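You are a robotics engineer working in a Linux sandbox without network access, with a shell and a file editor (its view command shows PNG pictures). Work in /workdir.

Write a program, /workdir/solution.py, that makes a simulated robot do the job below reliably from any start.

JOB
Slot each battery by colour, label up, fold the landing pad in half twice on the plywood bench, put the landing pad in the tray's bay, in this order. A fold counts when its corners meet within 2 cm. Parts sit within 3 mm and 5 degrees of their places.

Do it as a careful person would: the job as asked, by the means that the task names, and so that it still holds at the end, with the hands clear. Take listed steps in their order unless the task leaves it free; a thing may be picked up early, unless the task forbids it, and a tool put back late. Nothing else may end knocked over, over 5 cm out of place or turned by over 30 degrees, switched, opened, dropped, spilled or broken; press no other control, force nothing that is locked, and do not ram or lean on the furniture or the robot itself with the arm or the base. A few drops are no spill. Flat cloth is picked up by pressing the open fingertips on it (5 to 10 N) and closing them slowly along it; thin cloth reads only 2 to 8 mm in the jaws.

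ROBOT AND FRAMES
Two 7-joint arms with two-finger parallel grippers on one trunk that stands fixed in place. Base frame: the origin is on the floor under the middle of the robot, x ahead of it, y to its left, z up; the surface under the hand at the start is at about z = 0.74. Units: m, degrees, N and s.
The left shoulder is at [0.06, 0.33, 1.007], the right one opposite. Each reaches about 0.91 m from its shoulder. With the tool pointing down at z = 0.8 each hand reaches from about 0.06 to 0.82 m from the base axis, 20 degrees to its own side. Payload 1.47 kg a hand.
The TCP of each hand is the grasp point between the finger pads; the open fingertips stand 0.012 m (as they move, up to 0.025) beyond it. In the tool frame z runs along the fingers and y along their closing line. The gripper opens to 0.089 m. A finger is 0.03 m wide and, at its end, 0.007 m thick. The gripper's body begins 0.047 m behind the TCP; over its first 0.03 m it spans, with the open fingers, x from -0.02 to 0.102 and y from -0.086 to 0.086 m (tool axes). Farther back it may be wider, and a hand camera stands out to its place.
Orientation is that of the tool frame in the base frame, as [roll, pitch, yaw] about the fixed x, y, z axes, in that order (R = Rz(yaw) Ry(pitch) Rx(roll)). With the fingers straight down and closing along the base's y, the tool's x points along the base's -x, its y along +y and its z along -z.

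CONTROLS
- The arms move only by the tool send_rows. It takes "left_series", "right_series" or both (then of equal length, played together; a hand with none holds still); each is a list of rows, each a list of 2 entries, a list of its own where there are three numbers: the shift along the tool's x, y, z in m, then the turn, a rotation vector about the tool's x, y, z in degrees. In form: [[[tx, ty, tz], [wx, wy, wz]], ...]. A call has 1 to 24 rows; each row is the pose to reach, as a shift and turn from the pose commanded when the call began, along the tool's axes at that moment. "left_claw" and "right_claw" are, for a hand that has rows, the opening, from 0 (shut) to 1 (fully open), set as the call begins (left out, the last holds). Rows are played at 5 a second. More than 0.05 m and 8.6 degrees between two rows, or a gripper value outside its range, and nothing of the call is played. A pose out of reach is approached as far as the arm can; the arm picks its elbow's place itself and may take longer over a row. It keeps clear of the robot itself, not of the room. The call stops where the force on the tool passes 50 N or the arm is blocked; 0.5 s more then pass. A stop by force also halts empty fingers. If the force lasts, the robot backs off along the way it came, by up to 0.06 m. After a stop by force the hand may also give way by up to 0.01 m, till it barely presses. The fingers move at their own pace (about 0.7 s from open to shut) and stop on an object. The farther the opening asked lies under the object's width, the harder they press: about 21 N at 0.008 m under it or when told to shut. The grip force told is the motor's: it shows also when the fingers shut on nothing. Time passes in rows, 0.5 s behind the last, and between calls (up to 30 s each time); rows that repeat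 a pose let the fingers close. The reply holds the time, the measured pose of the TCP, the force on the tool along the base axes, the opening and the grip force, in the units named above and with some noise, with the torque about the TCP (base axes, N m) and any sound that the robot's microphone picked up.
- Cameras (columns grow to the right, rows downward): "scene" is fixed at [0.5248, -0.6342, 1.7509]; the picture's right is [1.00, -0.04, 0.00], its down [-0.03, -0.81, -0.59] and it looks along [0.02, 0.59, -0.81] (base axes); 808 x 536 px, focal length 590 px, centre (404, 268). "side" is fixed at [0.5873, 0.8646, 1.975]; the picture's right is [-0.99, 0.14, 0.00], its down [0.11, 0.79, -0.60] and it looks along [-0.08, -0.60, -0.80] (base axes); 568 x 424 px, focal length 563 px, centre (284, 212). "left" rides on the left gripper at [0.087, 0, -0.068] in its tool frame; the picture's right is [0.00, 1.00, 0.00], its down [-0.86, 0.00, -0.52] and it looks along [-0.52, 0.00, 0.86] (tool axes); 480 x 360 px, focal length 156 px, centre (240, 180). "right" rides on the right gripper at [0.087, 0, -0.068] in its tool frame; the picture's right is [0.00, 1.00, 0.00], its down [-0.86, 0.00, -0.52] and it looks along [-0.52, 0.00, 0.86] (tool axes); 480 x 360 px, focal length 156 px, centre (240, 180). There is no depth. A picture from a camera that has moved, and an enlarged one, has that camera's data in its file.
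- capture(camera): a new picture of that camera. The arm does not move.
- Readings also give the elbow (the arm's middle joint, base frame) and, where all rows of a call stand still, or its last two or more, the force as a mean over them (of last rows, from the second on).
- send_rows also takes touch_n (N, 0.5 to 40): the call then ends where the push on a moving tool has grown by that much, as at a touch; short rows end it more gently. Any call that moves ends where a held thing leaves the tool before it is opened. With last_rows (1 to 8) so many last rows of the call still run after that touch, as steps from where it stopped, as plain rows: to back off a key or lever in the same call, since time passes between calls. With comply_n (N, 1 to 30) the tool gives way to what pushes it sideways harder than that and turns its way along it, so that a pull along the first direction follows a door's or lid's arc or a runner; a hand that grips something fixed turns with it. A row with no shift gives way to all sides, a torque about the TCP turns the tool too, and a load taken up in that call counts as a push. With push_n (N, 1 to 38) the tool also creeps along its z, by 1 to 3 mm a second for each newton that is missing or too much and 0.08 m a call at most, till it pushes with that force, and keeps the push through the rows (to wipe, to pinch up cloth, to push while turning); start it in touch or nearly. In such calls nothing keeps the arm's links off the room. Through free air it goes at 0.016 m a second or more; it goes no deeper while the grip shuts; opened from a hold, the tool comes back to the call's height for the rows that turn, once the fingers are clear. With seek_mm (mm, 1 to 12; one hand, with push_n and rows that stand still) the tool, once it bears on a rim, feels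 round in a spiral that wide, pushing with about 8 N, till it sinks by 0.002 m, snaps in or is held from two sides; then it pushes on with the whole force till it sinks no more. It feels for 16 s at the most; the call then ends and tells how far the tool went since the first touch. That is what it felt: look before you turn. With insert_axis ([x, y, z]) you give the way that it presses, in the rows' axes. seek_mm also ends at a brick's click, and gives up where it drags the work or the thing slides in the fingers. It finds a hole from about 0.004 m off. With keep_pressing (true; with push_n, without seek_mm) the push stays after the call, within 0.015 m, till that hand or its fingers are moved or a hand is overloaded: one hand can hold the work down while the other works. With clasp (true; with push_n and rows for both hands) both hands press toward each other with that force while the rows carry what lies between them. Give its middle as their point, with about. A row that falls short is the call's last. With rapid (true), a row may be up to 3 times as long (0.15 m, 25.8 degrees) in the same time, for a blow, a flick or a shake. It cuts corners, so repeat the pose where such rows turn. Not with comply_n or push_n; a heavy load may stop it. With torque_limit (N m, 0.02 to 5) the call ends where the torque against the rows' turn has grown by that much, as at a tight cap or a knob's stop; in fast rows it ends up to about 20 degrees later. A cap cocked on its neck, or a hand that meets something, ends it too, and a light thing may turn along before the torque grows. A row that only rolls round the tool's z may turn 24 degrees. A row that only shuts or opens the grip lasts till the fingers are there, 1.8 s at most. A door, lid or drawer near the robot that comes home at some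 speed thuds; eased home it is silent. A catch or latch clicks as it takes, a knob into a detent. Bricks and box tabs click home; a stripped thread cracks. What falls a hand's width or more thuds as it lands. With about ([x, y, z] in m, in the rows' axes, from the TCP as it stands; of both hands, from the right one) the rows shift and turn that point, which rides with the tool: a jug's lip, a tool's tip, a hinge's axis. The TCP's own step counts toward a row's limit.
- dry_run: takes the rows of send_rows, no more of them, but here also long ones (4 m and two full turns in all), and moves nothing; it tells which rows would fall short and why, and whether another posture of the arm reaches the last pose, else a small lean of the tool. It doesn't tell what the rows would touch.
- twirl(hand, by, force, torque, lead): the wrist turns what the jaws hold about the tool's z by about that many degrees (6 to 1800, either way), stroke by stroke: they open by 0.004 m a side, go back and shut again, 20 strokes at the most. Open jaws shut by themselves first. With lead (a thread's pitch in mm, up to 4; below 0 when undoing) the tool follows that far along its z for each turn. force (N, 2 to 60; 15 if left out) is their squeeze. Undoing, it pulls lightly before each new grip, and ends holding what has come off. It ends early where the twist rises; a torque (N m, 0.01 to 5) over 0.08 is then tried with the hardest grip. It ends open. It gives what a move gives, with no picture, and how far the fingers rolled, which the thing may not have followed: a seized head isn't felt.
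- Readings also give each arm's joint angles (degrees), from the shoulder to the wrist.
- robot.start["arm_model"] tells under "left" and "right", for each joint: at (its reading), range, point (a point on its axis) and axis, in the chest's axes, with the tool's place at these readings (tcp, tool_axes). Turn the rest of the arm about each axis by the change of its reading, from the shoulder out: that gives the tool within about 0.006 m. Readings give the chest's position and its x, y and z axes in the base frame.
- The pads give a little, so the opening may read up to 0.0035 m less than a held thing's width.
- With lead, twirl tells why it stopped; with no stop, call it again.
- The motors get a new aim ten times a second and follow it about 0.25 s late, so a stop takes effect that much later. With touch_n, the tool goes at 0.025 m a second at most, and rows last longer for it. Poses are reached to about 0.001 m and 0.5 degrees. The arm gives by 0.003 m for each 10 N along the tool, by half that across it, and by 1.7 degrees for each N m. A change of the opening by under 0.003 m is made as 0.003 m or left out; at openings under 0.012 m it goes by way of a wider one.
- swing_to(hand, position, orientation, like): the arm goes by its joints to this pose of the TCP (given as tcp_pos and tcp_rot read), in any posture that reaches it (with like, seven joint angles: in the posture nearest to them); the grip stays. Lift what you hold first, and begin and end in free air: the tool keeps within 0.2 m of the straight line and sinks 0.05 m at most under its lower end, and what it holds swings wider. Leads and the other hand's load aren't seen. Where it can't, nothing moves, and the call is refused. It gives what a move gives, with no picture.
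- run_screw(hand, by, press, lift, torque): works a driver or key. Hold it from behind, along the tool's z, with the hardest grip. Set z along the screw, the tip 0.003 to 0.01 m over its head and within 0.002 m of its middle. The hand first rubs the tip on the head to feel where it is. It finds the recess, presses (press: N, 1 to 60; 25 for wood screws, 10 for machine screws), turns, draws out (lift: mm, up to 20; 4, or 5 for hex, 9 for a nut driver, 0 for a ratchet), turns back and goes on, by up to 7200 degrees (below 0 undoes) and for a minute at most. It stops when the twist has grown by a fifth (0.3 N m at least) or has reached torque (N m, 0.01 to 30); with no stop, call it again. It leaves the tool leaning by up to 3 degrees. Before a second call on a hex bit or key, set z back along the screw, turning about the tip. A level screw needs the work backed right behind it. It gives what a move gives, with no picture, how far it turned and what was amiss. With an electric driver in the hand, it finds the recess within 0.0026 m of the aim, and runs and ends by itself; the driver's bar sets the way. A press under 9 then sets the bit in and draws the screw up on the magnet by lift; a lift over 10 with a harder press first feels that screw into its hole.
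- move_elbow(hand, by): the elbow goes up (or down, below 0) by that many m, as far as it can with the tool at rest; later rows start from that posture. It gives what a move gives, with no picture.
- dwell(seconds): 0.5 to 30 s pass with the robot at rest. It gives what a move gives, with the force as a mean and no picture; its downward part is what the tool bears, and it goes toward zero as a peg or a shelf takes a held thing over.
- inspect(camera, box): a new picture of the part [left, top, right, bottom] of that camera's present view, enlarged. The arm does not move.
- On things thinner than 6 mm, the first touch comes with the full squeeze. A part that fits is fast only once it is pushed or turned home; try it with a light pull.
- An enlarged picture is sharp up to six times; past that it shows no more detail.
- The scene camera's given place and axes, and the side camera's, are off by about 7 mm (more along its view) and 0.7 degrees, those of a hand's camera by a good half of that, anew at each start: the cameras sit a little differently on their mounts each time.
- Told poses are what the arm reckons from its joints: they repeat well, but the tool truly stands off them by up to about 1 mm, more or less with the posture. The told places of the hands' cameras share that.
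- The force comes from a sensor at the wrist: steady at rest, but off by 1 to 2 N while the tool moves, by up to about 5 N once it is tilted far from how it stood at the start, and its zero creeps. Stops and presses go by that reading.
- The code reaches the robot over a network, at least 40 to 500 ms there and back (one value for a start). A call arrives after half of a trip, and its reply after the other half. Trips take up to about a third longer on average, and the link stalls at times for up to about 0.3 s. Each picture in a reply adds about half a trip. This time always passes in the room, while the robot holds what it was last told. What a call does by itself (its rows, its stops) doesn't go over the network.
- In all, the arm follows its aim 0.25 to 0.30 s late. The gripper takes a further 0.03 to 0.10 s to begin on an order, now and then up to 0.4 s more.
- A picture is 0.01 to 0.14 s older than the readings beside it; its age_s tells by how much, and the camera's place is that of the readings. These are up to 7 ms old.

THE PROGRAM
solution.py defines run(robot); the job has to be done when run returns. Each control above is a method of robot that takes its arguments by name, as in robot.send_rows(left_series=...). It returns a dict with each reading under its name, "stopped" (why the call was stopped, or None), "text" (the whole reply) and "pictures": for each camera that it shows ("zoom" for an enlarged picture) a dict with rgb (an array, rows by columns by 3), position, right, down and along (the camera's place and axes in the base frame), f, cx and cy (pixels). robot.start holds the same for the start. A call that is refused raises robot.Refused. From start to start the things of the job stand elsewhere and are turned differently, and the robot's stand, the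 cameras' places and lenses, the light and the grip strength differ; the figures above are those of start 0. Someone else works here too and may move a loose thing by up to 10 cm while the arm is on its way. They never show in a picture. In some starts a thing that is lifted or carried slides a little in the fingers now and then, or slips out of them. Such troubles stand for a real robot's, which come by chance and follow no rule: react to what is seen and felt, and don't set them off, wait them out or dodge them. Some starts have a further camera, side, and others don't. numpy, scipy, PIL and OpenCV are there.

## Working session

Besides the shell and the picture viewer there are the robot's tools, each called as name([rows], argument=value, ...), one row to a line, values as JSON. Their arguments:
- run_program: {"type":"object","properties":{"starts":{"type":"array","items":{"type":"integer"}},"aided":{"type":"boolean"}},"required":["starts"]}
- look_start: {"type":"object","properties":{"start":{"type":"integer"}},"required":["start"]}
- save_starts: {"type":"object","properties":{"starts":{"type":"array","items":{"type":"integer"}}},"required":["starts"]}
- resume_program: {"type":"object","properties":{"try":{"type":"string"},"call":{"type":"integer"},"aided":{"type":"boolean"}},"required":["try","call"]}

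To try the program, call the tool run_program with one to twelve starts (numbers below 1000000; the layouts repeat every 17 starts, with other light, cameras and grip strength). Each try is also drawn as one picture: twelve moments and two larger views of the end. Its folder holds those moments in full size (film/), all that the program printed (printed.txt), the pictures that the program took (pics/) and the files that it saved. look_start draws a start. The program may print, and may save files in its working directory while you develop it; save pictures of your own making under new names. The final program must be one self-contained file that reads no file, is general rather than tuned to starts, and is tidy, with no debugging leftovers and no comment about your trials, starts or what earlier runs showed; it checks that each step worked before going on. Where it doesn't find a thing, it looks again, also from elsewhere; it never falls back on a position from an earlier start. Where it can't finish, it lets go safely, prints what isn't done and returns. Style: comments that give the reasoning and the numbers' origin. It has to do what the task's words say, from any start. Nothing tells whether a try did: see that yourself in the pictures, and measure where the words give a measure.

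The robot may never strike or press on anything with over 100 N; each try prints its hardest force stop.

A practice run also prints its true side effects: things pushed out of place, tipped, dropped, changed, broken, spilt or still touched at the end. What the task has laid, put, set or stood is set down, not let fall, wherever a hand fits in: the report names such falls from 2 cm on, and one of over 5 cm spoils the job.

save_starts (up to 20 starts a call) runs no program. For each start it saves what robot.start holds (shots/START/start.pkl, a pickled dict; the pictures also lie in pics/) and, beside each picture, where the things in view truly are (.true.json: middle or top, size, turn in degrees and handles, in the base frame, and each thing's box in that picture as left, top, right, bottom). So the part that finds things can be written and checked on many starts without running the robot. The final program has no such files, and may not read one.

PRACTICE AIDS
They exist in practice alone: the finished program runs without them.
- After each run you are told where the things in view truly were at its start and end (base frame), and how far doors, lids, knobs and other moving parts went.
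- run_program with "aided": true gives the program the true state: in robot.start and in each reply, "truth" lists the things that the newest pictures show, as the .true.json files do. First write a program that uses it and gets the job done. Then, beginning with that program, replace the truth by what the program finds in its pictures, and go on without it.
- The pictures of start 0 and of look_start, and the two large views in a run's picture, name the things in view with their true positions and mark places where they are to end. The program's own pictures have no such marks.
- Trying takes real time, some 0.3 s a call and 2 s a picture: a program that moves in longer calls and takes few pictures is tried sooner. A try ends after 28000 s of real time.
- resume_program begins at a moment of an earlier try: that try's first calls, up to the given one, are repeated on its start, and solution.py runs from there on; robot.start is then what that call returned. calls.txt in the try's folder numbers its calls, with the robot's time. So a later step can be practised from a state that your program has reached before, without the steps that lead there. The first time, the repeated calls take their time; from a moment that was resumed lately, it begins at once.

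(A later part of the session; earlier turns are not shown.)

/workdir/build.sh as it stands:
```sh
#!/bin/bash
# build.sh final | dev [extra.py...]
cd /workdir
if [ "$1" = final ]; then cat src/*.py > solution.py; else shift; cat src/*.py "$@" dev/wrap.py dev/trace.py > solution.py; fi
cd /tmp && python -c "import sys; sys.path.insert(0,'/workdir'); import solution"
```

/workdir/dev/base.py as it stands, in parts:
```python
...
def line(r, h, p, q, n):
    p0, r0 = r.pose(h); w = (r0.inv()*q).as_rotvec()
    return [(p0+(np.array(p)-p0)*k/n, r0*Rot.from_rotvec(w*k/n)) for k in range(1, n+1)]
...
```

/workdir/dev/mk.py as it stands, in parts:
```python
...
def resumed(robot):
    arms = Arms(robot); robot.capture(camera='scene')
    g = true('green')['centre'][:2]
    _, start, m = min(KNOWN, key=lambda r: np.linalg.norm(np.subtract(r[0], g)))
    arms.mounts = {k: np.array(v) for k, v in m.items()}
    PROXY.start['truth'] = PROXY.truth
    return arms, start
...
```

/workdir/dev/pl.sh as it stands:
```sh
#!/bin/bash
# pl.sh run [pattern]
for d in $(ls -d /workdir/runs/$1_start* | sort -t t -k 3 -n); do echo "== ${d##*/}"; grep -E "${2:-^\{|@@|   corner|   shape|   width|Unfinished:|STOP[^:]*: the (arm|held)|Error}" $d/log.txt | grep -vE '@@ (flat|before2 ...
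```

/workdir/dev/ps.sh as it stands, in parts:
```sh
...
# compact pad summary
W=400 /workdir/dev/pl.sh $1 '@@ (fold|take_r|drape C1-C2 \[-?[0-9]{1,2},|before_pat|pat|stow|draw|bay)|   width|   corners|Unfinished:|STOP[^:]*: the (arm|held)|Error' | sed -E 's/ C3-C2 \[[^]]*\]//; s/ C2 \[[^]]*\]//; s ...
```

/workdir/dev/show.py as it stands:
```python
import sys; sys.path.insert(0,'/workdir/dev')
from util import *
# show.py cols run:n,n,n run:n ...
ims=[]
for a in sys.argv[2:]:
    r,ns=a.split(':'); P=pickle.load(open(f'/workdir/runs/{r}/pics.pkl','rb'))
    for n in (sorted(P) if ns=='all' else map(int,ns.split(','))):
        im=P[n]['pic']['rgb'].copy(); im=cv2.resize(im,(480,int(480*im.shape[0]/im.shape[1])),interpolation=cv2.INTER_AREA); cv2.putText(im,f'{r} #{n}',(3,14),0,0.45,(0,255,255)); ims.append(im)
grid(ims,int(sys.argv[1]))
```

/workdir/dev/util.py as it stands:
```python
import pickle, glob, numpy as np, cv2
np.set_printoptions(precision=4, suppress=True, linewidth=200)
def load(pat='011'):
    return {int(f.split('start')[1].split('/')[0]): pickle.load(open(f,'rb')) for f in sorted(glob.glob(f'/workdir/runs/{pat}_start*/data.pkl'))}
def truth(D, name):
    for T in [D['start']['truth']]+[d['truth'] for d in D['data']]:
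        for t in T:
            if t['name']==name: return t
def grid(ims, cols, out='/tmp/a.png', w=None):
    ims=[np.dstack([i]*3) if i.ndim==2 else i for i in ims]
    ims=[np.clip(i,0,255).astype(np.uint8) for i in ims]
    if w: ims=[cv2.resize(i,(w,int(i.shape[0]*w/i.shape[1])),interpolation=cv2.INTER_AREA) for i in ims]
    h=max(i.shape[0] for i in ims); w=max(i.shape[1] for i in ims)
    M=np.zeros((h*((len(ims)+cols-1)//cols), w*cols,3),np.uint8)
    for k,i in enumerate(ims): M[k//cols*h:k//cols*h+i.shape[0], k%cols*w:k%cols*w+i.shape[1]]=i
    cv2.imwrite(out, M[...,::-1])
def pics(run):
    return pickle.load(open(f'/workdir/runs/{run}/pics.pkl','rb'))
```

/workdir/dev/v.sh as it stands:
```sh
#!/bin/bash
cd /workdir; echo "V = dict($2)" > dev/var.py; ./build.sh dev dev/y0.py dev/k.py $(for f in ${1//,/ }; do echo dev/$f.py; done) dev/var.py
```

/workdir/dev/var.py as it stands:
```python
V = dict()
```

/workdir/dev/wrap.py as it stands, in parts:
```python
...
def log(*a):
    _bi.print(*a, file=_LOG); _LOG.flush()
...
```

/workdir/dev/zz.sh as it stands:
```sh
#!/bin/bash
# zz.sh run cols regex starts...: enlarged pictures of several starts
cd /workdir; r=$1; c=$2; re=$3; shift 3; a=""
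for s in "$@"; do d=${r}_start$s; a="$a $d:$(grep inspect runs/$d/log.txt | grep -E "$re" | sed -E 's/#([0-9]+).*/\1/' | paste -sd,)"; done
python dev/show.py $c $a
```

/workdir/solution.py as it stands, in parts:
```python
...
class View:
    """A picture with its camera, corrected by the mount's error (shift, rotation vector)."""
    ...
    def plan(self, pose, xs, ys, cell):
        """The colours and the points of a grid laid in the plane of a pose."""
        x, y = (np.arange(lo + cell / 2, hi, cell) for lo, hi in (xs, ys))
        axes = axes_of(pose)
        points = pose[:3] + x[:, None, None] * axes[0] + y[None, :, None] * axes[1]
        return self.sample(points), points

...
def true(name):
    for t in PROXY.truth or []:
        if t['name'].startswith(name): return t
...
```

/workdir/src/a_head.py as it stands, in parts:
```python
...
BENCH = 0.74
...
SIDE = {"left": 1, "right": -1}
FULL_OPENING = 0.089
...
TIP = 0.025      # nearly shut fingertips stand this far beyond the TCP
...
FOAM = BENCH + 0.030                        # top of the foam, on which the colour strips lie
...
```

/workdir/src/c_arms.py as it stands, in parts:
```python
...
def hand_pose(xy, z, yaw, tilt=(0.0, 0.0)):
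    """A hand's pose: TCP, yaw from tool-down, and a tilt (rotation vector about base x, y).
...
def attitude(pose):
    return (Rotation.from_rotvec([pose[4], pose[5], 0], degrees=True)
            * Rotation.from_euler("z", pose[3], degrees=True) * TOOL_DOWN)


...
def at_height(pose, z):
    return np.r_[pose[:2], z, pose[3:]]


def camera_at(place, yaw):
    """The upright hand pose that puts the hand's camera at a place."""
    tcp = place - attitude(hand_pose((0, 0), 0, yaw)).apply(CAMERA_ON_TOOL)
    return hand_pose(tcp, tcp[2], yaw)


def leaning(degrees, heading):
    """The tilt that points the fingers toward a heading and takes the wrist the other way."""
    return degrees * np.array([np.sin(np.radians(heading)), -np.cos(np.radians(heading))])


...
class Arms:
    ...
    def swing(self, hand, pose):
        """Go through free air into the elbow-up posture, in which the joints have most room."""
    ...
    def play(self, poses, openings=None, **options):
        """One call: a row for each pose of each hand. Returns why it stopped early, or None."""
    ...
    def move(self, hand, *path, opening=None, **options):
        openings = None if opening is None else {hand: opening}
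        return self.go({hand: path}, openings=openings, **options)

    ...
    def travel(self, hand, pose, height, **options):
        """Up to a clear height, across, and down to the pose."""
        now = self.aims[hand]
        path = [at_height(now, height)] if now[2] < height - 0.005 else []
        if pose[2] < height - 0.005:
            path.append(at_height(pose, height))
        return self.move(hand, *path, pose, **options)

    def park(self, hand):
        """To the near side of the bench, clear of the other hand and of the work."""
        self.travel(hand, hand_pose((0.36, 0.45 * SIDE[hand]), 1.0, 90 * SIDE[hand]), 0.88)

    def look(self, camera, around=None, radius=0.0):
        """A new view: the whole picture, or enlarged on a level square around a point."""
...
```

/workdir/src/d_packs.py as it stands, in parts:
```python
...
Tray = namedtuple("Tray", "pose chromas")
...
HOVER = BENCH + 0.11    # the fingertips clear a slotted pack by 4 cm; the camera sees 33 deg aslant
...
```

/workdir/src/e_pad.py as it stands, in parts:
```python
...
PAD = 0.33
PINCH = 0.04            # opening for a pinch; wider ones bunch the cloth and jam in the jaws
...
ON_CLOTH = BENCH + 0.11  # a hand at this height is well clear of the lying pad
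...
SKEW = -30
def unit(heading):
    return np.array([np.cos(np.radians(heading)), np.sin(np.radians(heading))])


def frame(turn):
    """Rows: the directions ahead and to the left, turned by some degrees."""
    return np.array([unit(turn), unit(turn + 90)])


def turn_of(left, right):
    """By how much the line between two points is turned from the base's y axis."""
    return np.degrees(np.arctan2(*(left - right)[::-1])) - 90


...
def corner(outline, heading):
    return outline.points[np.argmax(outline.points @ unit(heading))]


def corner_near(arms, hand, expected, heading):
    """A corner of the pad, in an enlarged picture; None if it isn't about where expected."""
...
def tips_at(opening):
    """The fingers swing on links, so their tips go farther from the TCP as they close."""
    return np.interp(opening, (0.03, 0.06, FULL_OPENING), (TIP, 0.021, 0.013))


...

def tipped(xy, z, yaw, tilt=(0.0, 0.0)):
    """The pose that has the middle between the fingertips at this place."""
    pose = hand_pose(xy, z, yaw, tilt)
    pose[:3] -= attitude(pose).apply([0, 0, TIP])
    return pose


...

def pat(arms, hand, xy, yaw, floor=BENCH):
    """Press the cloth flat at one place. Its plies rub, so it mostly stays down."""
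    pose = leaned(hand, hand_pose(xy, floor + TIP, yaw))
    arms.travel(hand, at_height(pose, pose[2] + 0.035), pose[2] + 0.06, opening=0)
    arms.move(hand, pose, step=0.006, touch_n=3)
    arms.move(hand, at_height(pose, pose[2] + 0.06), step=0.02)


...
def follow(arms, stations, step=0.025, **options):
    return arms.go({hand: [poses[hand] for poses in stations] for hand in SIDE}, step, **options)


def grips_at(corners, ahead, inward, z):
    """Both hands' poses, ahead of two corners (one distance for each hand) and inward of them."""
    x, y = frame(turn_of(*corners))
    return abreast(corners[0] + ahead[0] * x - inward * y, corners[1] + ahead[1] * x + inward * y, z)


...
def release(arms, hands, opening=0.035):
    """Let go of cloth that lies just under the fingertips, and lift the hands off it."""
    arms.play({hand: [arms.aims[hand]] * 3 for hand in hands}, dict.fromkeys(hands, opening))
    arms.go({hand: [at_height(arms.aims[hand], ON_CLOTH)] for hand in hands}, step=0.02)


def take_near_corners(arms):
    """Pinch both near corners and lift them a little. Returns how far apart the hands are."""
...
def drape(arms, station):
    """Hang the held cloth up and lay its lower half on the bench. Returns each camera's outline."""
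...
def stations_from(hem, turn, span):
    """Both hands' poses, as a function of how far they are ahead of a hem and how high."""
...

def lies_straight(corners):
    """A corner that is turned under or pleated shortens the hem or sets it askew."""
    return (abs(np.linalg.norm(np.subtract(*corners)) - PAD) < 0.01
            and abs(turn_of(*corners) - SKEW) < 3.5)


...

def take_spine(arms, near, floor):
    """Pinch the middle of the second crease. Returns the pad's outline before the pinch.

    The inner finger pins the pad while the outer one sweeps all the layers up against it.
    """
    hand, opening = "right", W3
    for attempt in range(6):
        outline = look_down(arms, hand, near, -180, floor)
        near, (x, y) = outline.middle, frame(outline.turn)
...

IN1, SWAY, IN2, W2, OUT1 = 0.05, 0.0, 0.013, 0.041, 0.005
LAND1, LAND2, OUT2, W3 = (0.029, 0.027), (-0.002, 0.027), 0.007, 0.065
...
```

View /tmp/a.png

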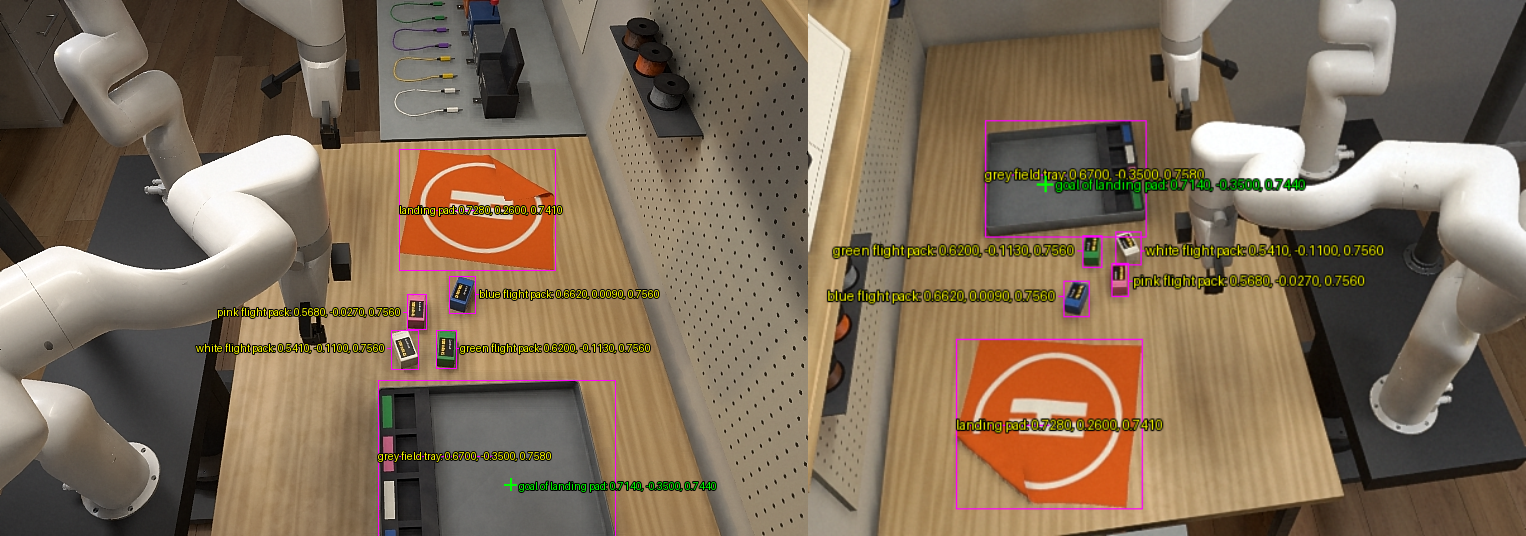

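```bash
cd /workdir && grep -nE "capture|inspect" runs/067_start22/log.txt | cut -c1-110 | head -24; python dev/show.py 4 067_start22:26,27 067_start26:26,27 067_start18:26,27 067_start23:26,27
```

```text
1:#1 capture {'camera': 'scene'} [resumed<quick<DEV]
5:#5 capture {'camera': 'right'} [look<hem_place<hem_place<DEV]
9:#8 capture {'camera': 'left'} [look<near_corners<take_near_corners<fold_toward_robot<DEV]
11:#10 capture {'camera': 'left'} [look<corner_near<take_near_corners<fold_toward_robot<DEV]
12:#11 inspect {'camera': 'left', 'box': [186, 127, 295, 208]} [look<corner_near<take_near_corners<fold_toward
13:#12 capture {'camera': 'right'} [look<corner_near<take_near_corners<fold_toward_robot<DEV]
14:#13 inspect {'camera': 'right', 'box': [186, 123, 297, 206]} [look<corner_near<take_near_corners<fold_towar
28:#26 capture {'camera': 'left'} [look<drape<fold_toward_robot<DEV]
29:#27 capture {'camera': 'right'} [look<drape<fold_toward_robot<DEV]
30:#28 capture {'camera': 'scene'} [padlog<fold_toward_robot<DEV]
37:#33 capture {'camera': 'scene'} [padlog<DEV]
42:#37 capture {'camera': 'left'} [look<look_down<take_left_end<fold_to_right<DEV]
46:#40 capture {'camera': 'left'} [look<corner_near<take_left_end<fold_to_right<DEV]
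47:#41 inspect {'camera': 'left', 'box': [171, 95, 324, 209]} [look<corner_near<take_left_end<fold_to_right<DE
48:#42 capture {'camera': 'right'} [look<corner_near<take_left_end<fold_to_right<DEV]
49:#43 inspect {'camera': 'right', 'box': [141, 98, 294, 212]} [look<corner_near<take_left_end<fold_to_right<D
63:#56 capture {'camera': 'left'} [look<jaws<scoop<take_left_end<fold_to_right<DEV]
64:#57 inspect {'camera': 'left', 'box': [150, 124, 317, 249]} [look<jaws<scoop<take_left_end<fold_to_right<DE
66:#59 capture {'camera': 'left'} [look<left_behind<left_behind<take_left_end<fold_to_right<DEV]
67:#60 inspect {'camera': 'left', 'box': [0, 5, 409, 312]} [look<left_behind<left_behind<take_left_end<fold_to
69:#61 capture {'camera': 'scene'} [padlog<fold_to_right<DEV]
72:#63 capture {'camera': 'left'} [look<corner_near<fold_to_right<DEV]
73:#64 inspect {'camera': 'left', 'box': [63, 96, 190, 191]} [look<corner_near<fold_to_right<DEV]
79:#70 capture {'camera': 'scene'} [padlog<DEV]
```

View /tmp/a.png

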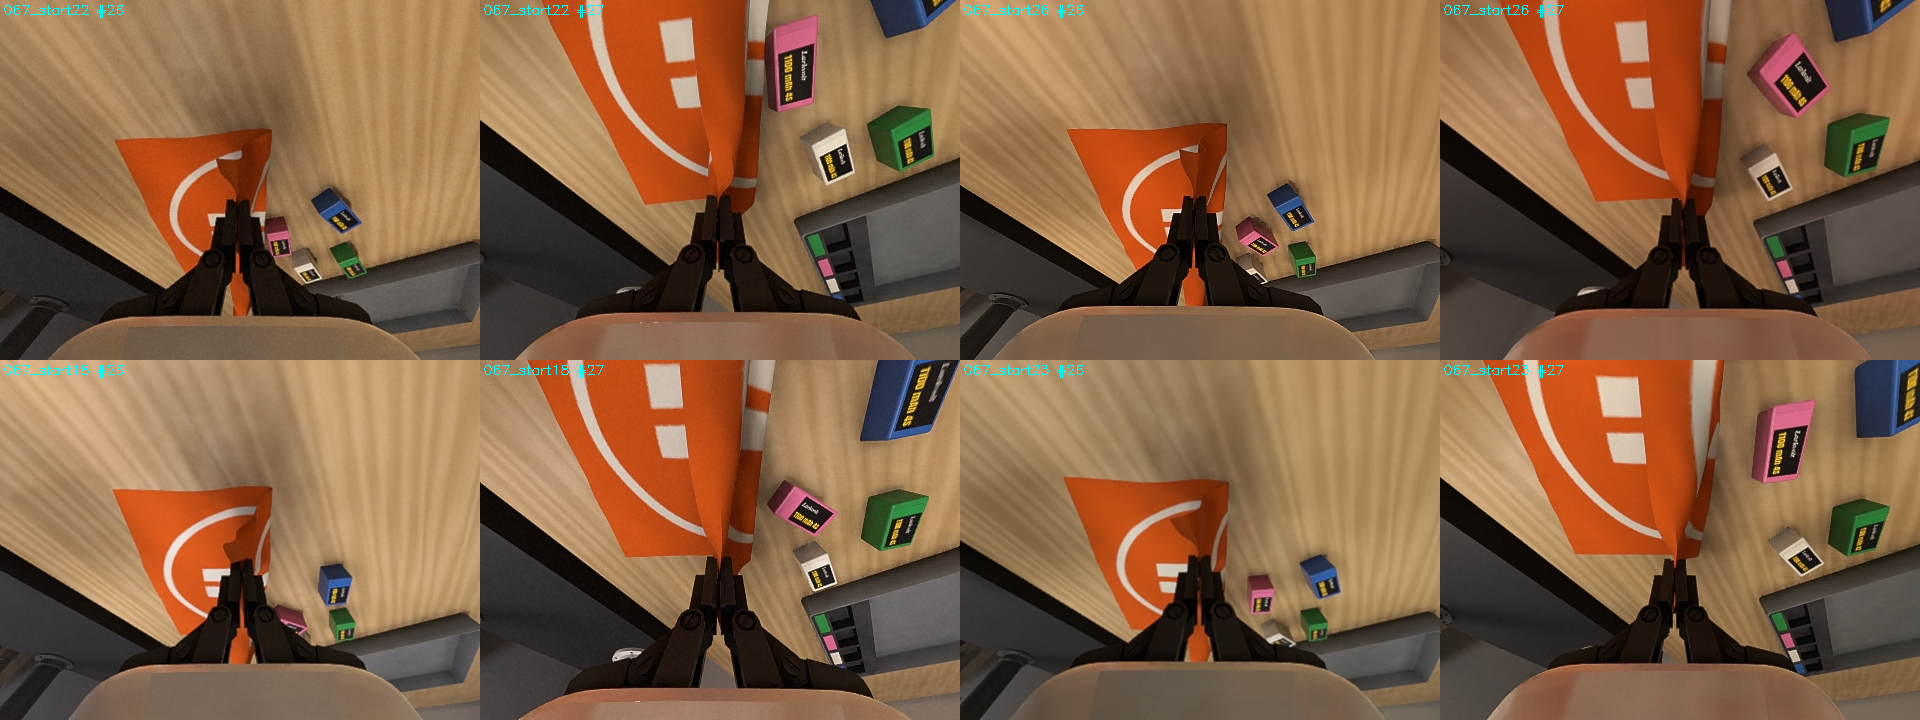

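```bash
cd /workdir && cat dev/util.py | head -40; python - <<'E'
import sys; sys.path[:0]=['/workdir/dev','/workdir']
from util import *
import solution as S, glob
ims=[]
for r in ['067_start18','067_start22','067_start26','067_start33']:
    P=pickle.load(open(f'runs/{r}/pics.pkl','rb'))
    v=S.View(P[5]['pic'],np.zeros(6),np.ones(3))
    rgb,pts=v.plan(np.array([0,0,0.74,0,0]),(0.05,0.35),(-0.3,0.0),0.001)
    im=np.nan_to_num(rgb*1.6).clip(0,255).astype(np.uint8).copy()
    for x in range(0,300,50): cv2.putText(im,f'{0.05+x/1000:.2f}',(0,x+4),0,0.4,(0,255,0)); cv2.line(im,(35,x),(50,x),(0,255,0))
    ims.append(im)
grid(ims,4)
E
python - <<'E'
import pickle,glob,numpy as np
for f in sorted(glob.glob('/workdir/shots/*/start.pkl'),key=lambda f:int(f.split('/')[-2]))[:20]:
    s=pickle.load(open(f,'rb')); print(f.split('/')[-2], s['chest position'], s['chest axes'][0], end=' | ')
    import json
    t=json.load(open(glob.glob(f.replace('start.pkl','')+'**/*scene.true.json',recursive=True)[0]))
    t=t if isinstance(t,list) else t.get('things',t)
    b=[x for x in t if 'bench' in x['name']]
    print({k:v for k,v in b[0].items() if k in('top','centre','size','turn','turned')} if b else None)
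E
```

```text
import pickle, glob, numpy as np, cv2
np.set_printoptions(precision=4, suppress=True, linewidth=200)
def load(pat='011'):
    return {int(f.split('start')[1].split('/')[0]): pickle.load(open(f,'rb')) for f in sorted(glob.glob(f'/workdir/runs/{pat}_start*/data.pkl'))}
def truth(D, name):
    for T in [D['start']['truth']]+[d['truth'] for d in D['data']]:
        for t in T:
            if t['name']==name: return t
def grid(ims, cols, out='/tmp/a.png', w=None):
    ims=[np.dstack([i]*3) if i.ndim==2 else i for i in ims]
    ims=[np.clip(i,0,255).astype(np.uint8) for i in ims]
    if w: ims=[cv2.resize(i,(w,int(i.shape[0]*w/i.shape[1])),interpolation=cv2.INTER_AREA) for i in ims]
    h=max(i.shape[0] for i in ims); w=max(i.shape[1] for i in ims)
    M=np.zeros((h*((len(ims)+cols-1)//cols), w*cols,3),np.uint8)
    for k,i in enumerate(ims): M[k//cols*h:k//cols*h+i.shape[0], k%cols*w:k%cols*w+i.shape[1]]=i
    cv2.imwrite(out, M[...,::-1])
def pics(run):
    return pickle.load(open(f'/workdir/runs/{run}/pics.pkl','rb'))
0 [0.0001, -0.0001, 1.0071] [1.0, 0.0004, 0.0] | {'top': [0.625, -0.225, 0.74], 'size': [1.41, 0.8]}
1 [0.0001, 0.0002, 1.007] [1.0, 0.0, 0.0] | {'top': [0.625, -0.325, 0.74], 'size': [1.41, 0.8]}
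2 [0.0001, 0.0002, 1.0071] [1.0, 0.0004, 0.0] | {'top': [0.625, -0.225, 0.74], 'size': [1.41, 0.8]}
3 [0.0, 0.0001, 1.007] [1.0, 0.0004, 0.0] | {'top': [0.625, -0.325, 0.74], 'size': [1.41, 0.8]}
4 [0.0, -0.0001, 1.007] [1.0, 0.0004, 0.0] | {'top': [0.625, -0.325, 0.74], 'size': [1.41, 0.8]}
5 [-0.0001, -0.0002, 1.0069] [1.0, 0.0004, 0.0] | {'top': [0.625, -0.275, 0.74], 'size': [1.41, 0.8]}
6 [0.0, -0.0, 1.0069] [1.0, 0.0004, 0.0] | {'top': [0.625, -0.325, 0.74], 'size': [1.41, 0.8]}
7 [-0.0001, -0.0002, 1.007] [1.0, 0.0004, 0.0] | {'top': [0.625, -0.225, 0.74], 'size': [1.41, 0.8]}
8 [0.0001, 0.0, 1.0071] [1.0, 0.0004, 0.0] | {'top': [0.625, -0.225, 0.74], 'size': [1.41, 0.8]}
9 [-0.0, 0.0001, 1.007] [1.0, 0.0, 0.0] | {'top': [0.625, -0.275, 0.74], 'size': [1.41, 0.8]}
10 [-0.0, 0.0, 1.0069] [1.0, 0.0004, 0.0] | {'top': [0.625, -0.275, 0.74], 'size': [1.41, 0.8]}
11 [0.0001, 0.0, 1.007] [1.0, 0.0004, 0.0] | {'top': [0.625, -0.325, 0.74], 'size': [1.41, 0.8]}
12 [0.0001, -0.0002, 1.0071] [1.0, 0.0004, 0.0] | {'top': [0.675, -0.125, 0.74], 'size': [1.41, 0.8]}
13 [0.0, -0.0, 1.0071] [1.0, 0.0004, 0.0] | {'top': [0.625, -0.175, 0.74], 'size': [1.41, 0.8]}
14 [-0.0001, 0.0001, 1.0071] [1.0, 0.0004, 0.0] | {'top': [0.625, -0.275, 0.74], 'size': [1.41, 0.8]}
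15 [-0.0001, -0.0001, 1.007] [1.0, 0.0004, 0.0] | {'top': [0.625, -0.225, 0.74], 'size': [1.41, 0.8]}
16 [-0.0001, 0.0, 1.007] [1.0, 0.0004, 0.0] | {'top': [0.625, -0.325, 0.74], 'size': [1.41, 0.8]}
```

View /tmp/a.png

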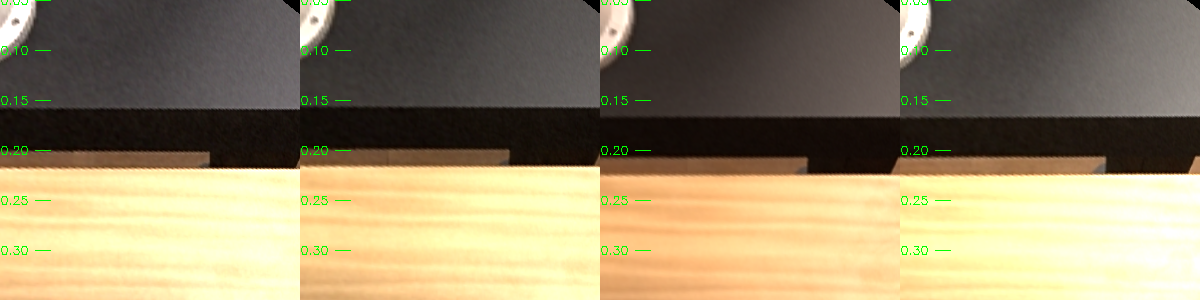

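```bash
cd /workdir && python dev/show.py 4 067_start18:37,41 067_start21:37,41 067_start22:37,41 067_start26:37,64 067_start23:37,41 067_start27:37,41
```

```text
(no output)
```

View /tmp/a.png

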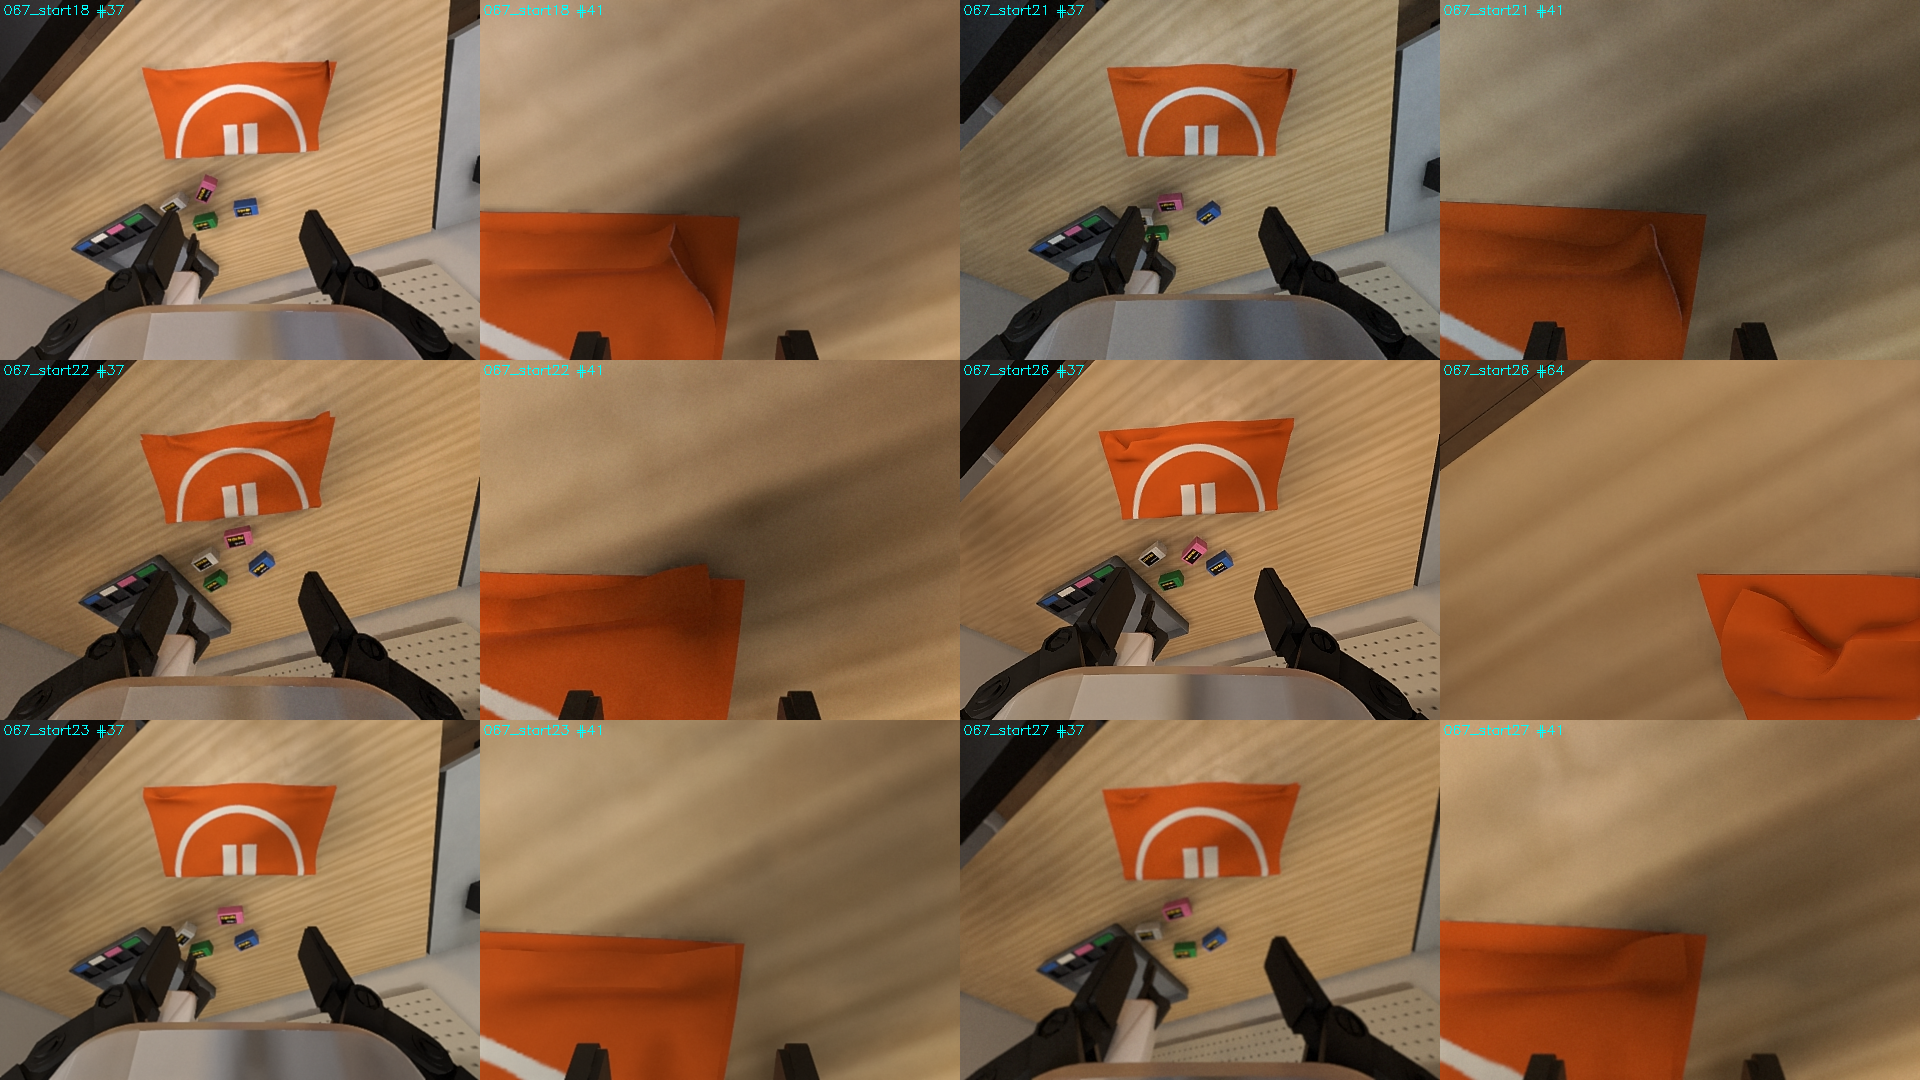

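```bash
cd /workdir && cp src/e_pad.py dev/e_pad_v4.txt && python - <<'E'
s=open('src/e_pad.py').read()
a=s.index('def lies_straight('); b=s.index('def take_spine(')
new='''def bench_edge(arms):
    """The x of the bench's near edge, before the middle of the robot."""
    arms.travel("right", camera_at(np.array([0.3, -0.02, BENCH + 0.3]), -90), HOVER)
    view = arms.look("right", np.array([0.27, -0.07, BENCH]), (0.11, 0.04))
    rgb, points = view.plan(np.array([0, 0, BENCH, 0, 0]), (0.17, 0.37), (-0.1, -0.04), 0.001)
    arms.park("right")
    # Floor and stand are less than half as bright as plywood.
    profile = np.nanmedian(rgb[..., 1], axis=1)
    return points[np.flatnonzero(profile < 0.65 * np.nanmedian(profile[-40:])).max(initial=0), 0, 0]


def side_line(outline, edge, near, heading):
    """A point and the direction of the outline's side that faces a heading, near a point.

    Only what lies on the bench counts: cloth beyond its edge droops, and seems displaced.
    """
    out, along = frame(heading)
    points = outline.points[outline.points[:, 0] > edge + 0.002] - near
    points = points[np.abs(points @ along) < 0.035]
    bins = np.floor(points @ along / 0.005)
    rim = np.array([points[bins == k][np.argmax(points[bins == k] @ out)] for k in np.unique(bins)])
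    rim = rim[rim[:, 0] + near[0] > edge + 0.006]
    return near + np.median(rim @ out) * out


def lower_corners(outlines, edge):
    """The left and right corner of the draped pad's lying hem."""
    # The held part is in the air and seems wider than it is; 150 degrees picks the lying corner.
    left, right = corner(outlines[0], SKEW + 150), corner(outlines[1], SKEW - 150)
    turn = turn_of(left, right)
    for _ in range(2):
        on_hem = side_line(outlines[1], edge, left - 0.22 * unit(turn + 90), turn + 180)
        turn = turn_of(left, on_hem)
    return np.array([left, left - (PAD - 0.001) * unit(turn + 90)])


def fold_toward_robot(arms, edge):
    """The first fold. Returns the corners of the strip's hem.

    The pad is hung up by its near corners, which also lets a turned-over corner fall open, draped
    on the bench, and the held corners are laid on the other two. The right pair of corners is to
    jut out over the bench's edge, where the second fold can take it by its faces.
    """
    span = take_near_corners(arms)
    hem = np.array([edge - JUT - 0.008, -0.03]) + PAD / 2 * unit(SKEW + 90)
    for _ in range(4):
        corners = lower_corners(drape(arms, stations_from(hem, SKEW, span)), edge)
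        miss = edge - JUT - corners[1][0]
        if abs(miss) < JUT_TOL:
            break
        hem[0] += 0.7 * miss
        station = stations_from(hem, SKEW, span)
        follow(arms, [station(0.12, 1.0)])
    inward = (PAD - span) / 2 - 0.003
    # The pinched hem stands up in the jaws, and falls out ahead of them as they open.
    ahead = np.array(LAND1)
    follow(arms, [grips_at(corners, ahead + 0.03, inward, 0.82),
                  grips_at(corners, ahead, inward, 0.79)])
    follow(arms, [grips_at(corners, ahead, inward, BENCH + TIP + 0.017)], 0.006)
    release(arms, SIDE)
    return corners


def slanted(tip, heading, yaw, width):
    """The left hand leaning toward a heading, with its lower finger's pad ending at tip."""
    pose = hand_pose(tip, tip[2], yaw, leaning(SLANT, heading))
    upward = np.sign(attitude(pose).apply([0, 1, 0])[2])
    pose[:3] += attitude(pose).apply([0, upward * width / 2, -tips_at(width)])
    return pose


def take_jutting_corners(arms, tip, turn, edge):
    """Take the two corners that jut out at tip by their faces. Returns how deep they lie."""
    heading = turn + 45
    inward = unit(heading)
    depth = min((edge - 0.005 - tip[0]) / inward[0], DEPTH)
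    root = tip + depth * inward

    def pose(back, height, width=W2):
        return slanted(np.r_[root - back * inward, BENCH + height], heading, heading - 90, width)

    arms.travel("left", pose(0.065, 0.04), ON_CLOTH, opening=W2)
    arms.move("left", pose(0.03, -0.005), pose(0.017, -0.024), step=0.01)
    arms.move("left", pose(0.008, -0.016), pose(0, 0.002), step=0.005)
    for width in (0.035, 0.02, 0):
        arms.play({"left": [pose(0, 0.003, width)] * 2}, {"left": width})
    return depth


def fold_to_left(arms, corners, edge):
    """The second fold: the strip's right end is laid on its left end. Returns the pad's middle."""
    turn = turn_of(*corners)
    x, y = frame(turn)
    spine_end = corners[1] + (PAD / 2 - 0.008) * x
    arms.travel("right", hand_pose(spine_end - 0.015 * x + 0.015 * y, 0.83, turn - 180), ON_CLOTH,
                opening=PINCH)
    depth = take_jutting_corners(arms, corners[1], turn, edge)
    seen = corner_near(arms, "right", spine_end, turn - 45)
    spine_end = spine_end if seen is None else seen
    grip = hand_pose(spine_end - 0.016 * x + 0.015 * y, 0.8, turn - 180)
    arms.move("right", grip)
    pinch(arms, {"right": grip}, PINCH, PINCH / 2 * y)
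    first = {hand: arms.aims[hand] for hand in SIDE}
    inward = unit(turn - 45)
    root = corners[0] + (depth + LAND2[0]) * inward + LAND2[1] * x + LAND2[2] * y

    def landing(back, height, width=0.004):
        return slanted(np.r_[root - back * inward, BENCH + height], turn - 45, turn + 45, width)

    last = {"left": landing(0, 0.03),
            "right": at_height(grip + np.r_[(PAD - 0.015 - LAND3) * y, np.zeros(4)], BENCH + TIP + 0.035)}

    def station(part, rise):
        return {hand: first[hand] + part * (last[hand] - first[hand]) + (0, 0, rise, 0, 0, 0)
                for hand in SIDE}

    follow(arms, [station(0.05, 0.03), station(0.25, 0.075), station(0.5, 0.085),
                  station(0.8, 0.05), station(1, 0)], 0.02)
    follow(arms, [{"left": landing(0, RZ), "right": at_height(last["right"], BENCH + TIP + 0.022)}], 0.006)
    release(arms, ["right"])
    arms.play({"left": [landing(0, RZ, width) for width in (0.012, 0.02, 0.02)]}, {"left": 0.02})
    arms.move("left", landing(0.045, RZ + 0.012, 0.02), landing(0.05, 0.08, 0.02), step=0.01)
    return corners[0] + PAD / 4 * (x - y)


'''
s=s[:a]+new+s[b:]
a=s.index('def tipped('); b=s.index('def pat(')
s=s[:a]+s[b:]
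a=s.index('IN1, SWAY')
s=s[:a]+'''IN1, JUT, JUT_TOL, SLANT, DEPTH, W2 = 0.015, 0.033, 0.009, 35, 0.028, 0.055
LAND1, LAND2, LAND3, RZ, OUT2, W3 = (0.031, 0.028), (0.003, 0, 0), 0.045, 0.014, 0.007, 0.065
BAY_X, BAY = 0.208, (0.264, 0.302)
'''
open('src/e_pad.py','w').write(s)
E
cat > dev/y0.py <<'E'
TRACE = []
def padlog(arms, tag, cam='scene'):
    if 'truth' not in PROXY.start: return
    arms.robot.capture(camera=cam)
    t = true('landing')
    if t is None: log('@@', tag, 'none'); return
    C = np.array(t['own_corners'])
    turn = 0 if C[3, 1] < -0.1 and C[3, 0] > 0.5 else SKEW
    r = lambda v: (1000 * np.r_[frame(turn) @ v[:2], v[2]]).round().astype(int).tolist()
    D = lambda a, b: round(1000 * np.linalg.norm(C[a] - C[b]))
    mm = lambda p: (p * 1000).round().astype(int).tolist()
    if D(2, 3) > 100: log('@@', tag, 'R', r(C[1] - C[2]), 'L', r(C[0] - C[3]), 'C2', mm(C[2]), 'C3', mm(C[3]))
    else: log('@@', tag, *[f'C{k} {r(C[k] - C[3])}' for k in (0, 1, 2)], 'MAX', max(D(a, b) for a in range(4) for b in range(4)), 'xy', max(round(1000 * np.linalg.norm((C[a] - C[b])[:2])) for a in range(4) for b in range(4)), 'C3', mm(C[3]), 'open', t['lies_open'], 'top', t['top_z'])
    return C
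def _after(name, tag=None):
    if name not in globals(): return
    f = globals()[name]
    def w(arms, *a, **k):
        if name == 'pat': padlog(arms, 'before_pat')
        r = f(arms, *a, **k); padlog(arms, tag or name); return r
    globals()[name] = w
for _n, _t in dict(draw_nearer='DN', fold_toward_robot='F1', fold_to_left='F2', take_spine='TS', pat='pat', lay_in_bay='BAY').items(): _after(_n, _t)
_pinch = pinch
def pinch(arms, poses, *a, **k):
    _pinch(arms, poses, *a, **k); log('@@ w', *[round(1000 * arms.width(h), 1) for h in poses])
_has = has_shape
def has_shape(o, size):
    r = _has(o, size); log('   shape', o.middle, o.size, round(o.turn, 1), round(o.area / np.prod(o.size), 3), r); return r
_be = bench_edge
def bench_edge(arms):
    r = _be(arms); log('@@ edge', round(r * 1000, 1)); return r
_lc = lower_corners
def lower_corners(*a):
    c = _lc(*a)
    if 'truth' in PROXY.start:
        C = np.array(true('landing')['own_corners'])
        log('@@ hem', round(turn_of(*c), 1), 'x', round(1000 * c[1][0]), 'err', (1000 * (c[0] - C[3, :2])).round().astype(int).tolist(), (1000 * (c[1] - C[2, :2])).round().astype(int).tolist(), 'z', round(1000 * (C[2, 2] - BENCH)))
    return c
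_tj = take_jutting_corners
def take_jutting_corners(arms, *a, **k):
    r = _tj(arms, *a, **k); log('@@ depth', round(1000 * r), 'w', round(1000 * arms.width('left'), 1)); jaws(arms); return r
def quick(robot):
    arms, start = resumed(robot)
    arms.swing("left", hand_pose((0.36, 0.45), 1.0, 90)); arms.swing("right", hand_pose((0.36, -0.35), 1.0, -90))
    t = true('grey')['centre']
    return arms, start, Tray(np.array([t[0] - 0.164, t[1], FOAM, 0, 0]), None)
def corners_now(arms, cam='left'):
    arms.robot.capture(camera=cam); return np.array(true('landing')['own_corners'])
def joints(arms, tag):
    log('@@ J', tag, *[(np.round(arms.reply[h + '_joint angles']).astype(int).tolist(), ((arms.pose(h) - arms.aims[h]) * [1e3, 1e3, 1e3, 1, 1, 1]).round().astype(int).tolist()) for h in SIDE], arms.reply['stopped'])
def jaws(arms, hand='left', r=0.04):
    p = arms.pose(hand)
    arms.look(hand, p[:3] + attitude(p).apply([0.015, 0, 0.018]), r)
def side_view(arms, xy, hand='left', r=0.035):
    d, n = frame(SKEW)
    arms.travel(hand, hand_pose(xy - 0.02 * d, 0.80, SKEW, leaning(32, SKEW)), 0.85, opening=FULL_OPENING)
    arms.look(hand, np.r_[xy, 0.748], r)
E
cat > dev/z2.py <<'E'
def DEV(robot):
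    globals().update(V)
    arms, start, tray = quick(robot)
    edge = bench_edge(arms)
    near = fold_to_left(arms, fold_toward_robot(arms, edge), edge)
    arms.park('right')
    c = corners_now(arms, 'scene')[:, :2].mean(axis=0)
    side_view(arms, c - 0.015 * unit(SKEW + 90))
E
cat > dev/ps.sh <<'E'
#!/bin/bash
# compact pad summary
W=400 /workdir/dev/pl.sh $1 "${2:-@@|Unfinished:|STOP[^:]*: the (arm|held)|STOP.*force|Error|Refused}" | sed -E 's/ open [0-9.]+//; s/@@ //' | cut -c1-130 | awk '/^==/{printf "\n%s ",$2; next} NF{printf "| %s ", $0}'; echo
E
dev/v.sh z2 ""
```

```text
(no output)
```

run_program(starts=[18,22,23,27], aided=true)

```text
start 18: the program ran to its end; ended at 95 s after 64 calls; force stops 0; side effects: none; picture: runs/068_start18/film.png
truly, at the start (base frame, m): green flight pack middle [0.621, -0.187, 0.756], turned -103.0 degrees; pink flight pack middle [0.532, -0.118, 0.756], turned -58.0 degrees; white flight pack middle [0.527, -0.215, 0.756], turned -88.0 degrees; blue flight pack middle [0.633, -0.062, 0.756], turned -109.0 degrees; landing pad middle [0.607, 0.151, 0.741], its own corners [[0.469, 0.335, 0.741], [0.428, 0.01, 0.741], [0.757, -0.026, 0.741], [0.668, 0.167, 0.741]], 88% lying open; plywood bench top [0.625, -0.325, 0.74], turned -90.0 degrees; tray's bay top [0.714, -0.45, 0.744], turned -90.0 degrees; grey field tray middle [0.67, -0.45, 0.758], turned -90.0 degrees
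truly, at the end (base frame, m): green flight pack middle [0.621, -0.187, 0.756], turned -103.0 degrees; pink flight pack middle [0.532, -0.118, 0.756], turned -58.0 degrees; white flight pack middle [0.527, -0.215, 0.756], turned -88.0 degrees; blue flight pack middle [0.633, -0.062, 0.756], turned -109.0 degrees; landing pad middle [0.376, 0.119, 0.746], its own corners [[0.356, 0.244, 0.741], [0.35, 0.08, 0.749], [0.35, 0.069, 0.751], [0.353, 0.244, 0.741]], 27% lying open; plywood bench top [0.625, -0.325, 0.74], turned -90.0 degrees; tray's bay top [0.714, -0.45, 0.744], turned -90.0 degrees; grey field tray middle [0.67, -0.45, 0.758], turned -90.0 degrees

start 22: the program ran to its end; ended at 114 s after 64 calls; force stops 0; side effects: none; picture: runs/068_start22/film.png
truly, at the start (base frame, m): green flight pack middle [0.632, -0.166, 0.756], turned -82.0 degrees; pink flight pack middle [0.542, -0.04, 0.756], turned -106.0 degrees; white flight pack middle [0.557, -0.144, 0.756], turned -87.0 degrees; blue flight pack middle [0.64, -0.029, 0.756], turned -72.0 degrees; landing pad middle [0.617, 0.171, 0.741], its own corners [[0.452, 0.332, 0.741], [0.462, 0.005, 0.741], [0.792, 0.02, 0.741], [0.674, 0.196, 0.741]], 89% lying open; plywood bench top [0.625, -0.275, 0.74], turned -90.0 degrees; tray's bay top [0.714, -0.4, 0.744], turned -90.0 degrees; grey field tray middle [0.67, -0.4, 0.758], turned -90.0 degrees
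truly, at the end (base frame, m): green flight pack middle [0.632, -0.166, 0.756], turned -82.0 degrees; pink flight pack middle [0.542, -0.04, 0.756], turned -106.0 degrees; white flight pack middle [0.557, -0.144, 0.756], turned -87.0 degrees; blue flight pack middle [0.64, -0.029, 0.756], turned -72.0 degrees; landing pad middle [0.375, 0.117, 0.746], its own corners [[0.354, 0.241, 0.741], [0.353, 0.075, 0.748], [0.351, 0.069, 0.749], [0.352, 0.241, 0.741]], 26% lying open; plywood bench top [0.625, -0.275, 0.74], turned -90.0 degrees; tray's bay top [0.714, -0.4, 0.744], turned -90.0 degrees; grey field tray middle [0.67, -0.4, 0.758], turned -90.0 degrees

start 23: the program ran to its end; ended at 106 s after 64 calls; force stops 0; side effects: none; picture: runs/068_start23/film.png
truly, at the start (base frame, m): green flight pack middle [0.635, -0.203, 0.756], turned -100.0 degrees; pink flight pack middle [0.571, -0.061, 0.756], turned -113.0 degrees; white flight pack middle [0.563, -0.204, 0.756], turned -72.0 degrees; blue flight pack middle [0.666, -0.069, 0.756], turned -88.0 degrees; landing pad middle [0.719, 0.181, 0.741], its own corners [[0.604, 0.38, 0.741], [0.525, 0.063, 0.741], [0.847, -0.012, 0.741], [0.782, 0.19, 0.741]], 89% lying open; plywood bench top [0.625, -0.325, 0.74], turned -90.0 degrees; tray's bay top [0.714, -0.45, 0.744], turned -90.0 degrees; grey field tray middle [0.67, -0.45, 0.758], turned -90.0 degrees
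truly, at the end (base frame, m): green flight pack middle [0.635, -0.203, 0.756], turned -100.0 degrees; pink flight pack middle [0.571, -0.061, 0.756], turned -113.0 degrees; white flight pack middle [0.563, -0.204, 0.756], turned -72.0 degrees; blue flight pack middle [0.666, -0.069, 0.756], turned -88.0 degrees; landing pad middle [0.38, 0.121, 0.746], its own corners [[0.36, 0.247, 0.741], [0.356, 0.078, 0.749], [0.354, 0.071, 0.75], [0.358, 0.246, 0.741]], 27% lying open; plywood bench top [0.625, -0.325, 0.74], turned -90.0 degrees; tray's bay top [0.714, -0.45, 0.744], turned -90.0 degrees; grey field tray middle [0.67, -0.45, 0.758], turned -90.0 degrees

start 27: the program ran to its end; ended at 108 s after 66 calls; force stops 0; side effects: none; picture: runs/068_start27/film.png
truly, at the start (base frame, m): green flight pack middle [0.656, -0.137, 0.756], turned -112.0 degrees; pink flight pack middle [0.53, -0.078, 0.756], turned -102.0 degrees; white flight pack middle [0.553, -0.178, 0.756], turned -111.0 degrees; blue flight pack middle [0.66, -0.048, 0.756], turned -76.0 degrees; landing pad middle [0.682, 0.2, 0.741], its own corners [[0.487, 0.322, 0.741], [0.566, 0.004, 0.741], [0.885, 0.089, 0.741], [0.733, 0.237, 0.741]], 89% lying open; plywood bench top [0.625, -0.275, 0.74], turned -90.0 degrees; tray's bay top [0.714, -0.4, 0.744], turned -90.0 degrees; grey field tray middle [0.67, -0.4, 0.758], turned -90.0 degrees
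truly, at the end (base frame, m): green flight pack middle [0.656, -0.137, 0.756], turned -112.0 degrees; pink flight pack middle [0.53, -0.078, 0.756], turned -102.0 degrees; white flight pack middle [0.553, -0.178, 0.756], turned -111.0 degrees; blue flight pack middle [0.66, -0.048, 0.756], turned -76.0 degrees; landing pad middle [0.377, 0.118, 0.746], its own corners [[0.358, 0.244, 0.741], [0.351, 0.076, 0.749], [0.351, 0.069, 0.749], [0.353, 0.245, 0.741]], 27% lying open; plywood bench top [0.625, -0.275, 0.74], turned -90.0 degrees; tray's bay top [0.714, -0.4, 0.744], turned -90.0 degrees; grey field tray middle [0.67, -0.4, 0.758], turned -90.0 degrees
```

```bash
cd /workdir && dev/ps.sh 068; dev/zz.sh 068 4 'side_view|jaws' 18 22 23 27
```

```text
068_start18 | edge 221.5 | w 3.2 5.6 | hem -30.0 x 186 err [0,-2] [-3,3] z -15 | F1 R [5,2,14] L [9,2,2] C2 [190,-42,719] C3 [351,247,741] | depth 28 w 0.0 | w 3.6 | F2 R [-5,10,-2] L [3,2,0] C2 [350,69,751] C3 [353,244,741] 
068_start22 | edge 218.5 | w 2.9 2.9 | hem -30.5 x 182 err [-1,-2] [-8,5] z -17 | F1 R [4,1,9] L [7,0,0] C2 [192,-45,712] C3 [351,245,741] | depth 28 w 0.0 | w 3.5 | F2 R [-1,6,-1] L [2,1,0] C2 [351,69,749] C3 [352,241,741] 
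068_start23 | edge 220.5 | w 4.8 4.4 | hem -31.3 x 186 err [1,-3] [-4,4] z -13 | F1 R [4,5,9] L [7,0,0] C2 [191,-39,719] C3 [356,249,741] | depth 28 w 0.0 | w 5.4 | F2 R [-2,7,-1] L [1,2,0] C2 [354,71,750] C3 [358,246,741] 
068_start27 | edge 219.5 | w 2.4 4.1 | hem -30.9 x 183 err [0,-3] [-6,4] z -15 | F1 R [3,2,8] L [11,2,0] C2 [191,-41,716] C3 [352,248,741] | depth 28 w 0.0 | w 6.1 | F2 R [-3,6,0] L [5,2,0] C2 [351,69,749] C3 [353,245,741] 
```

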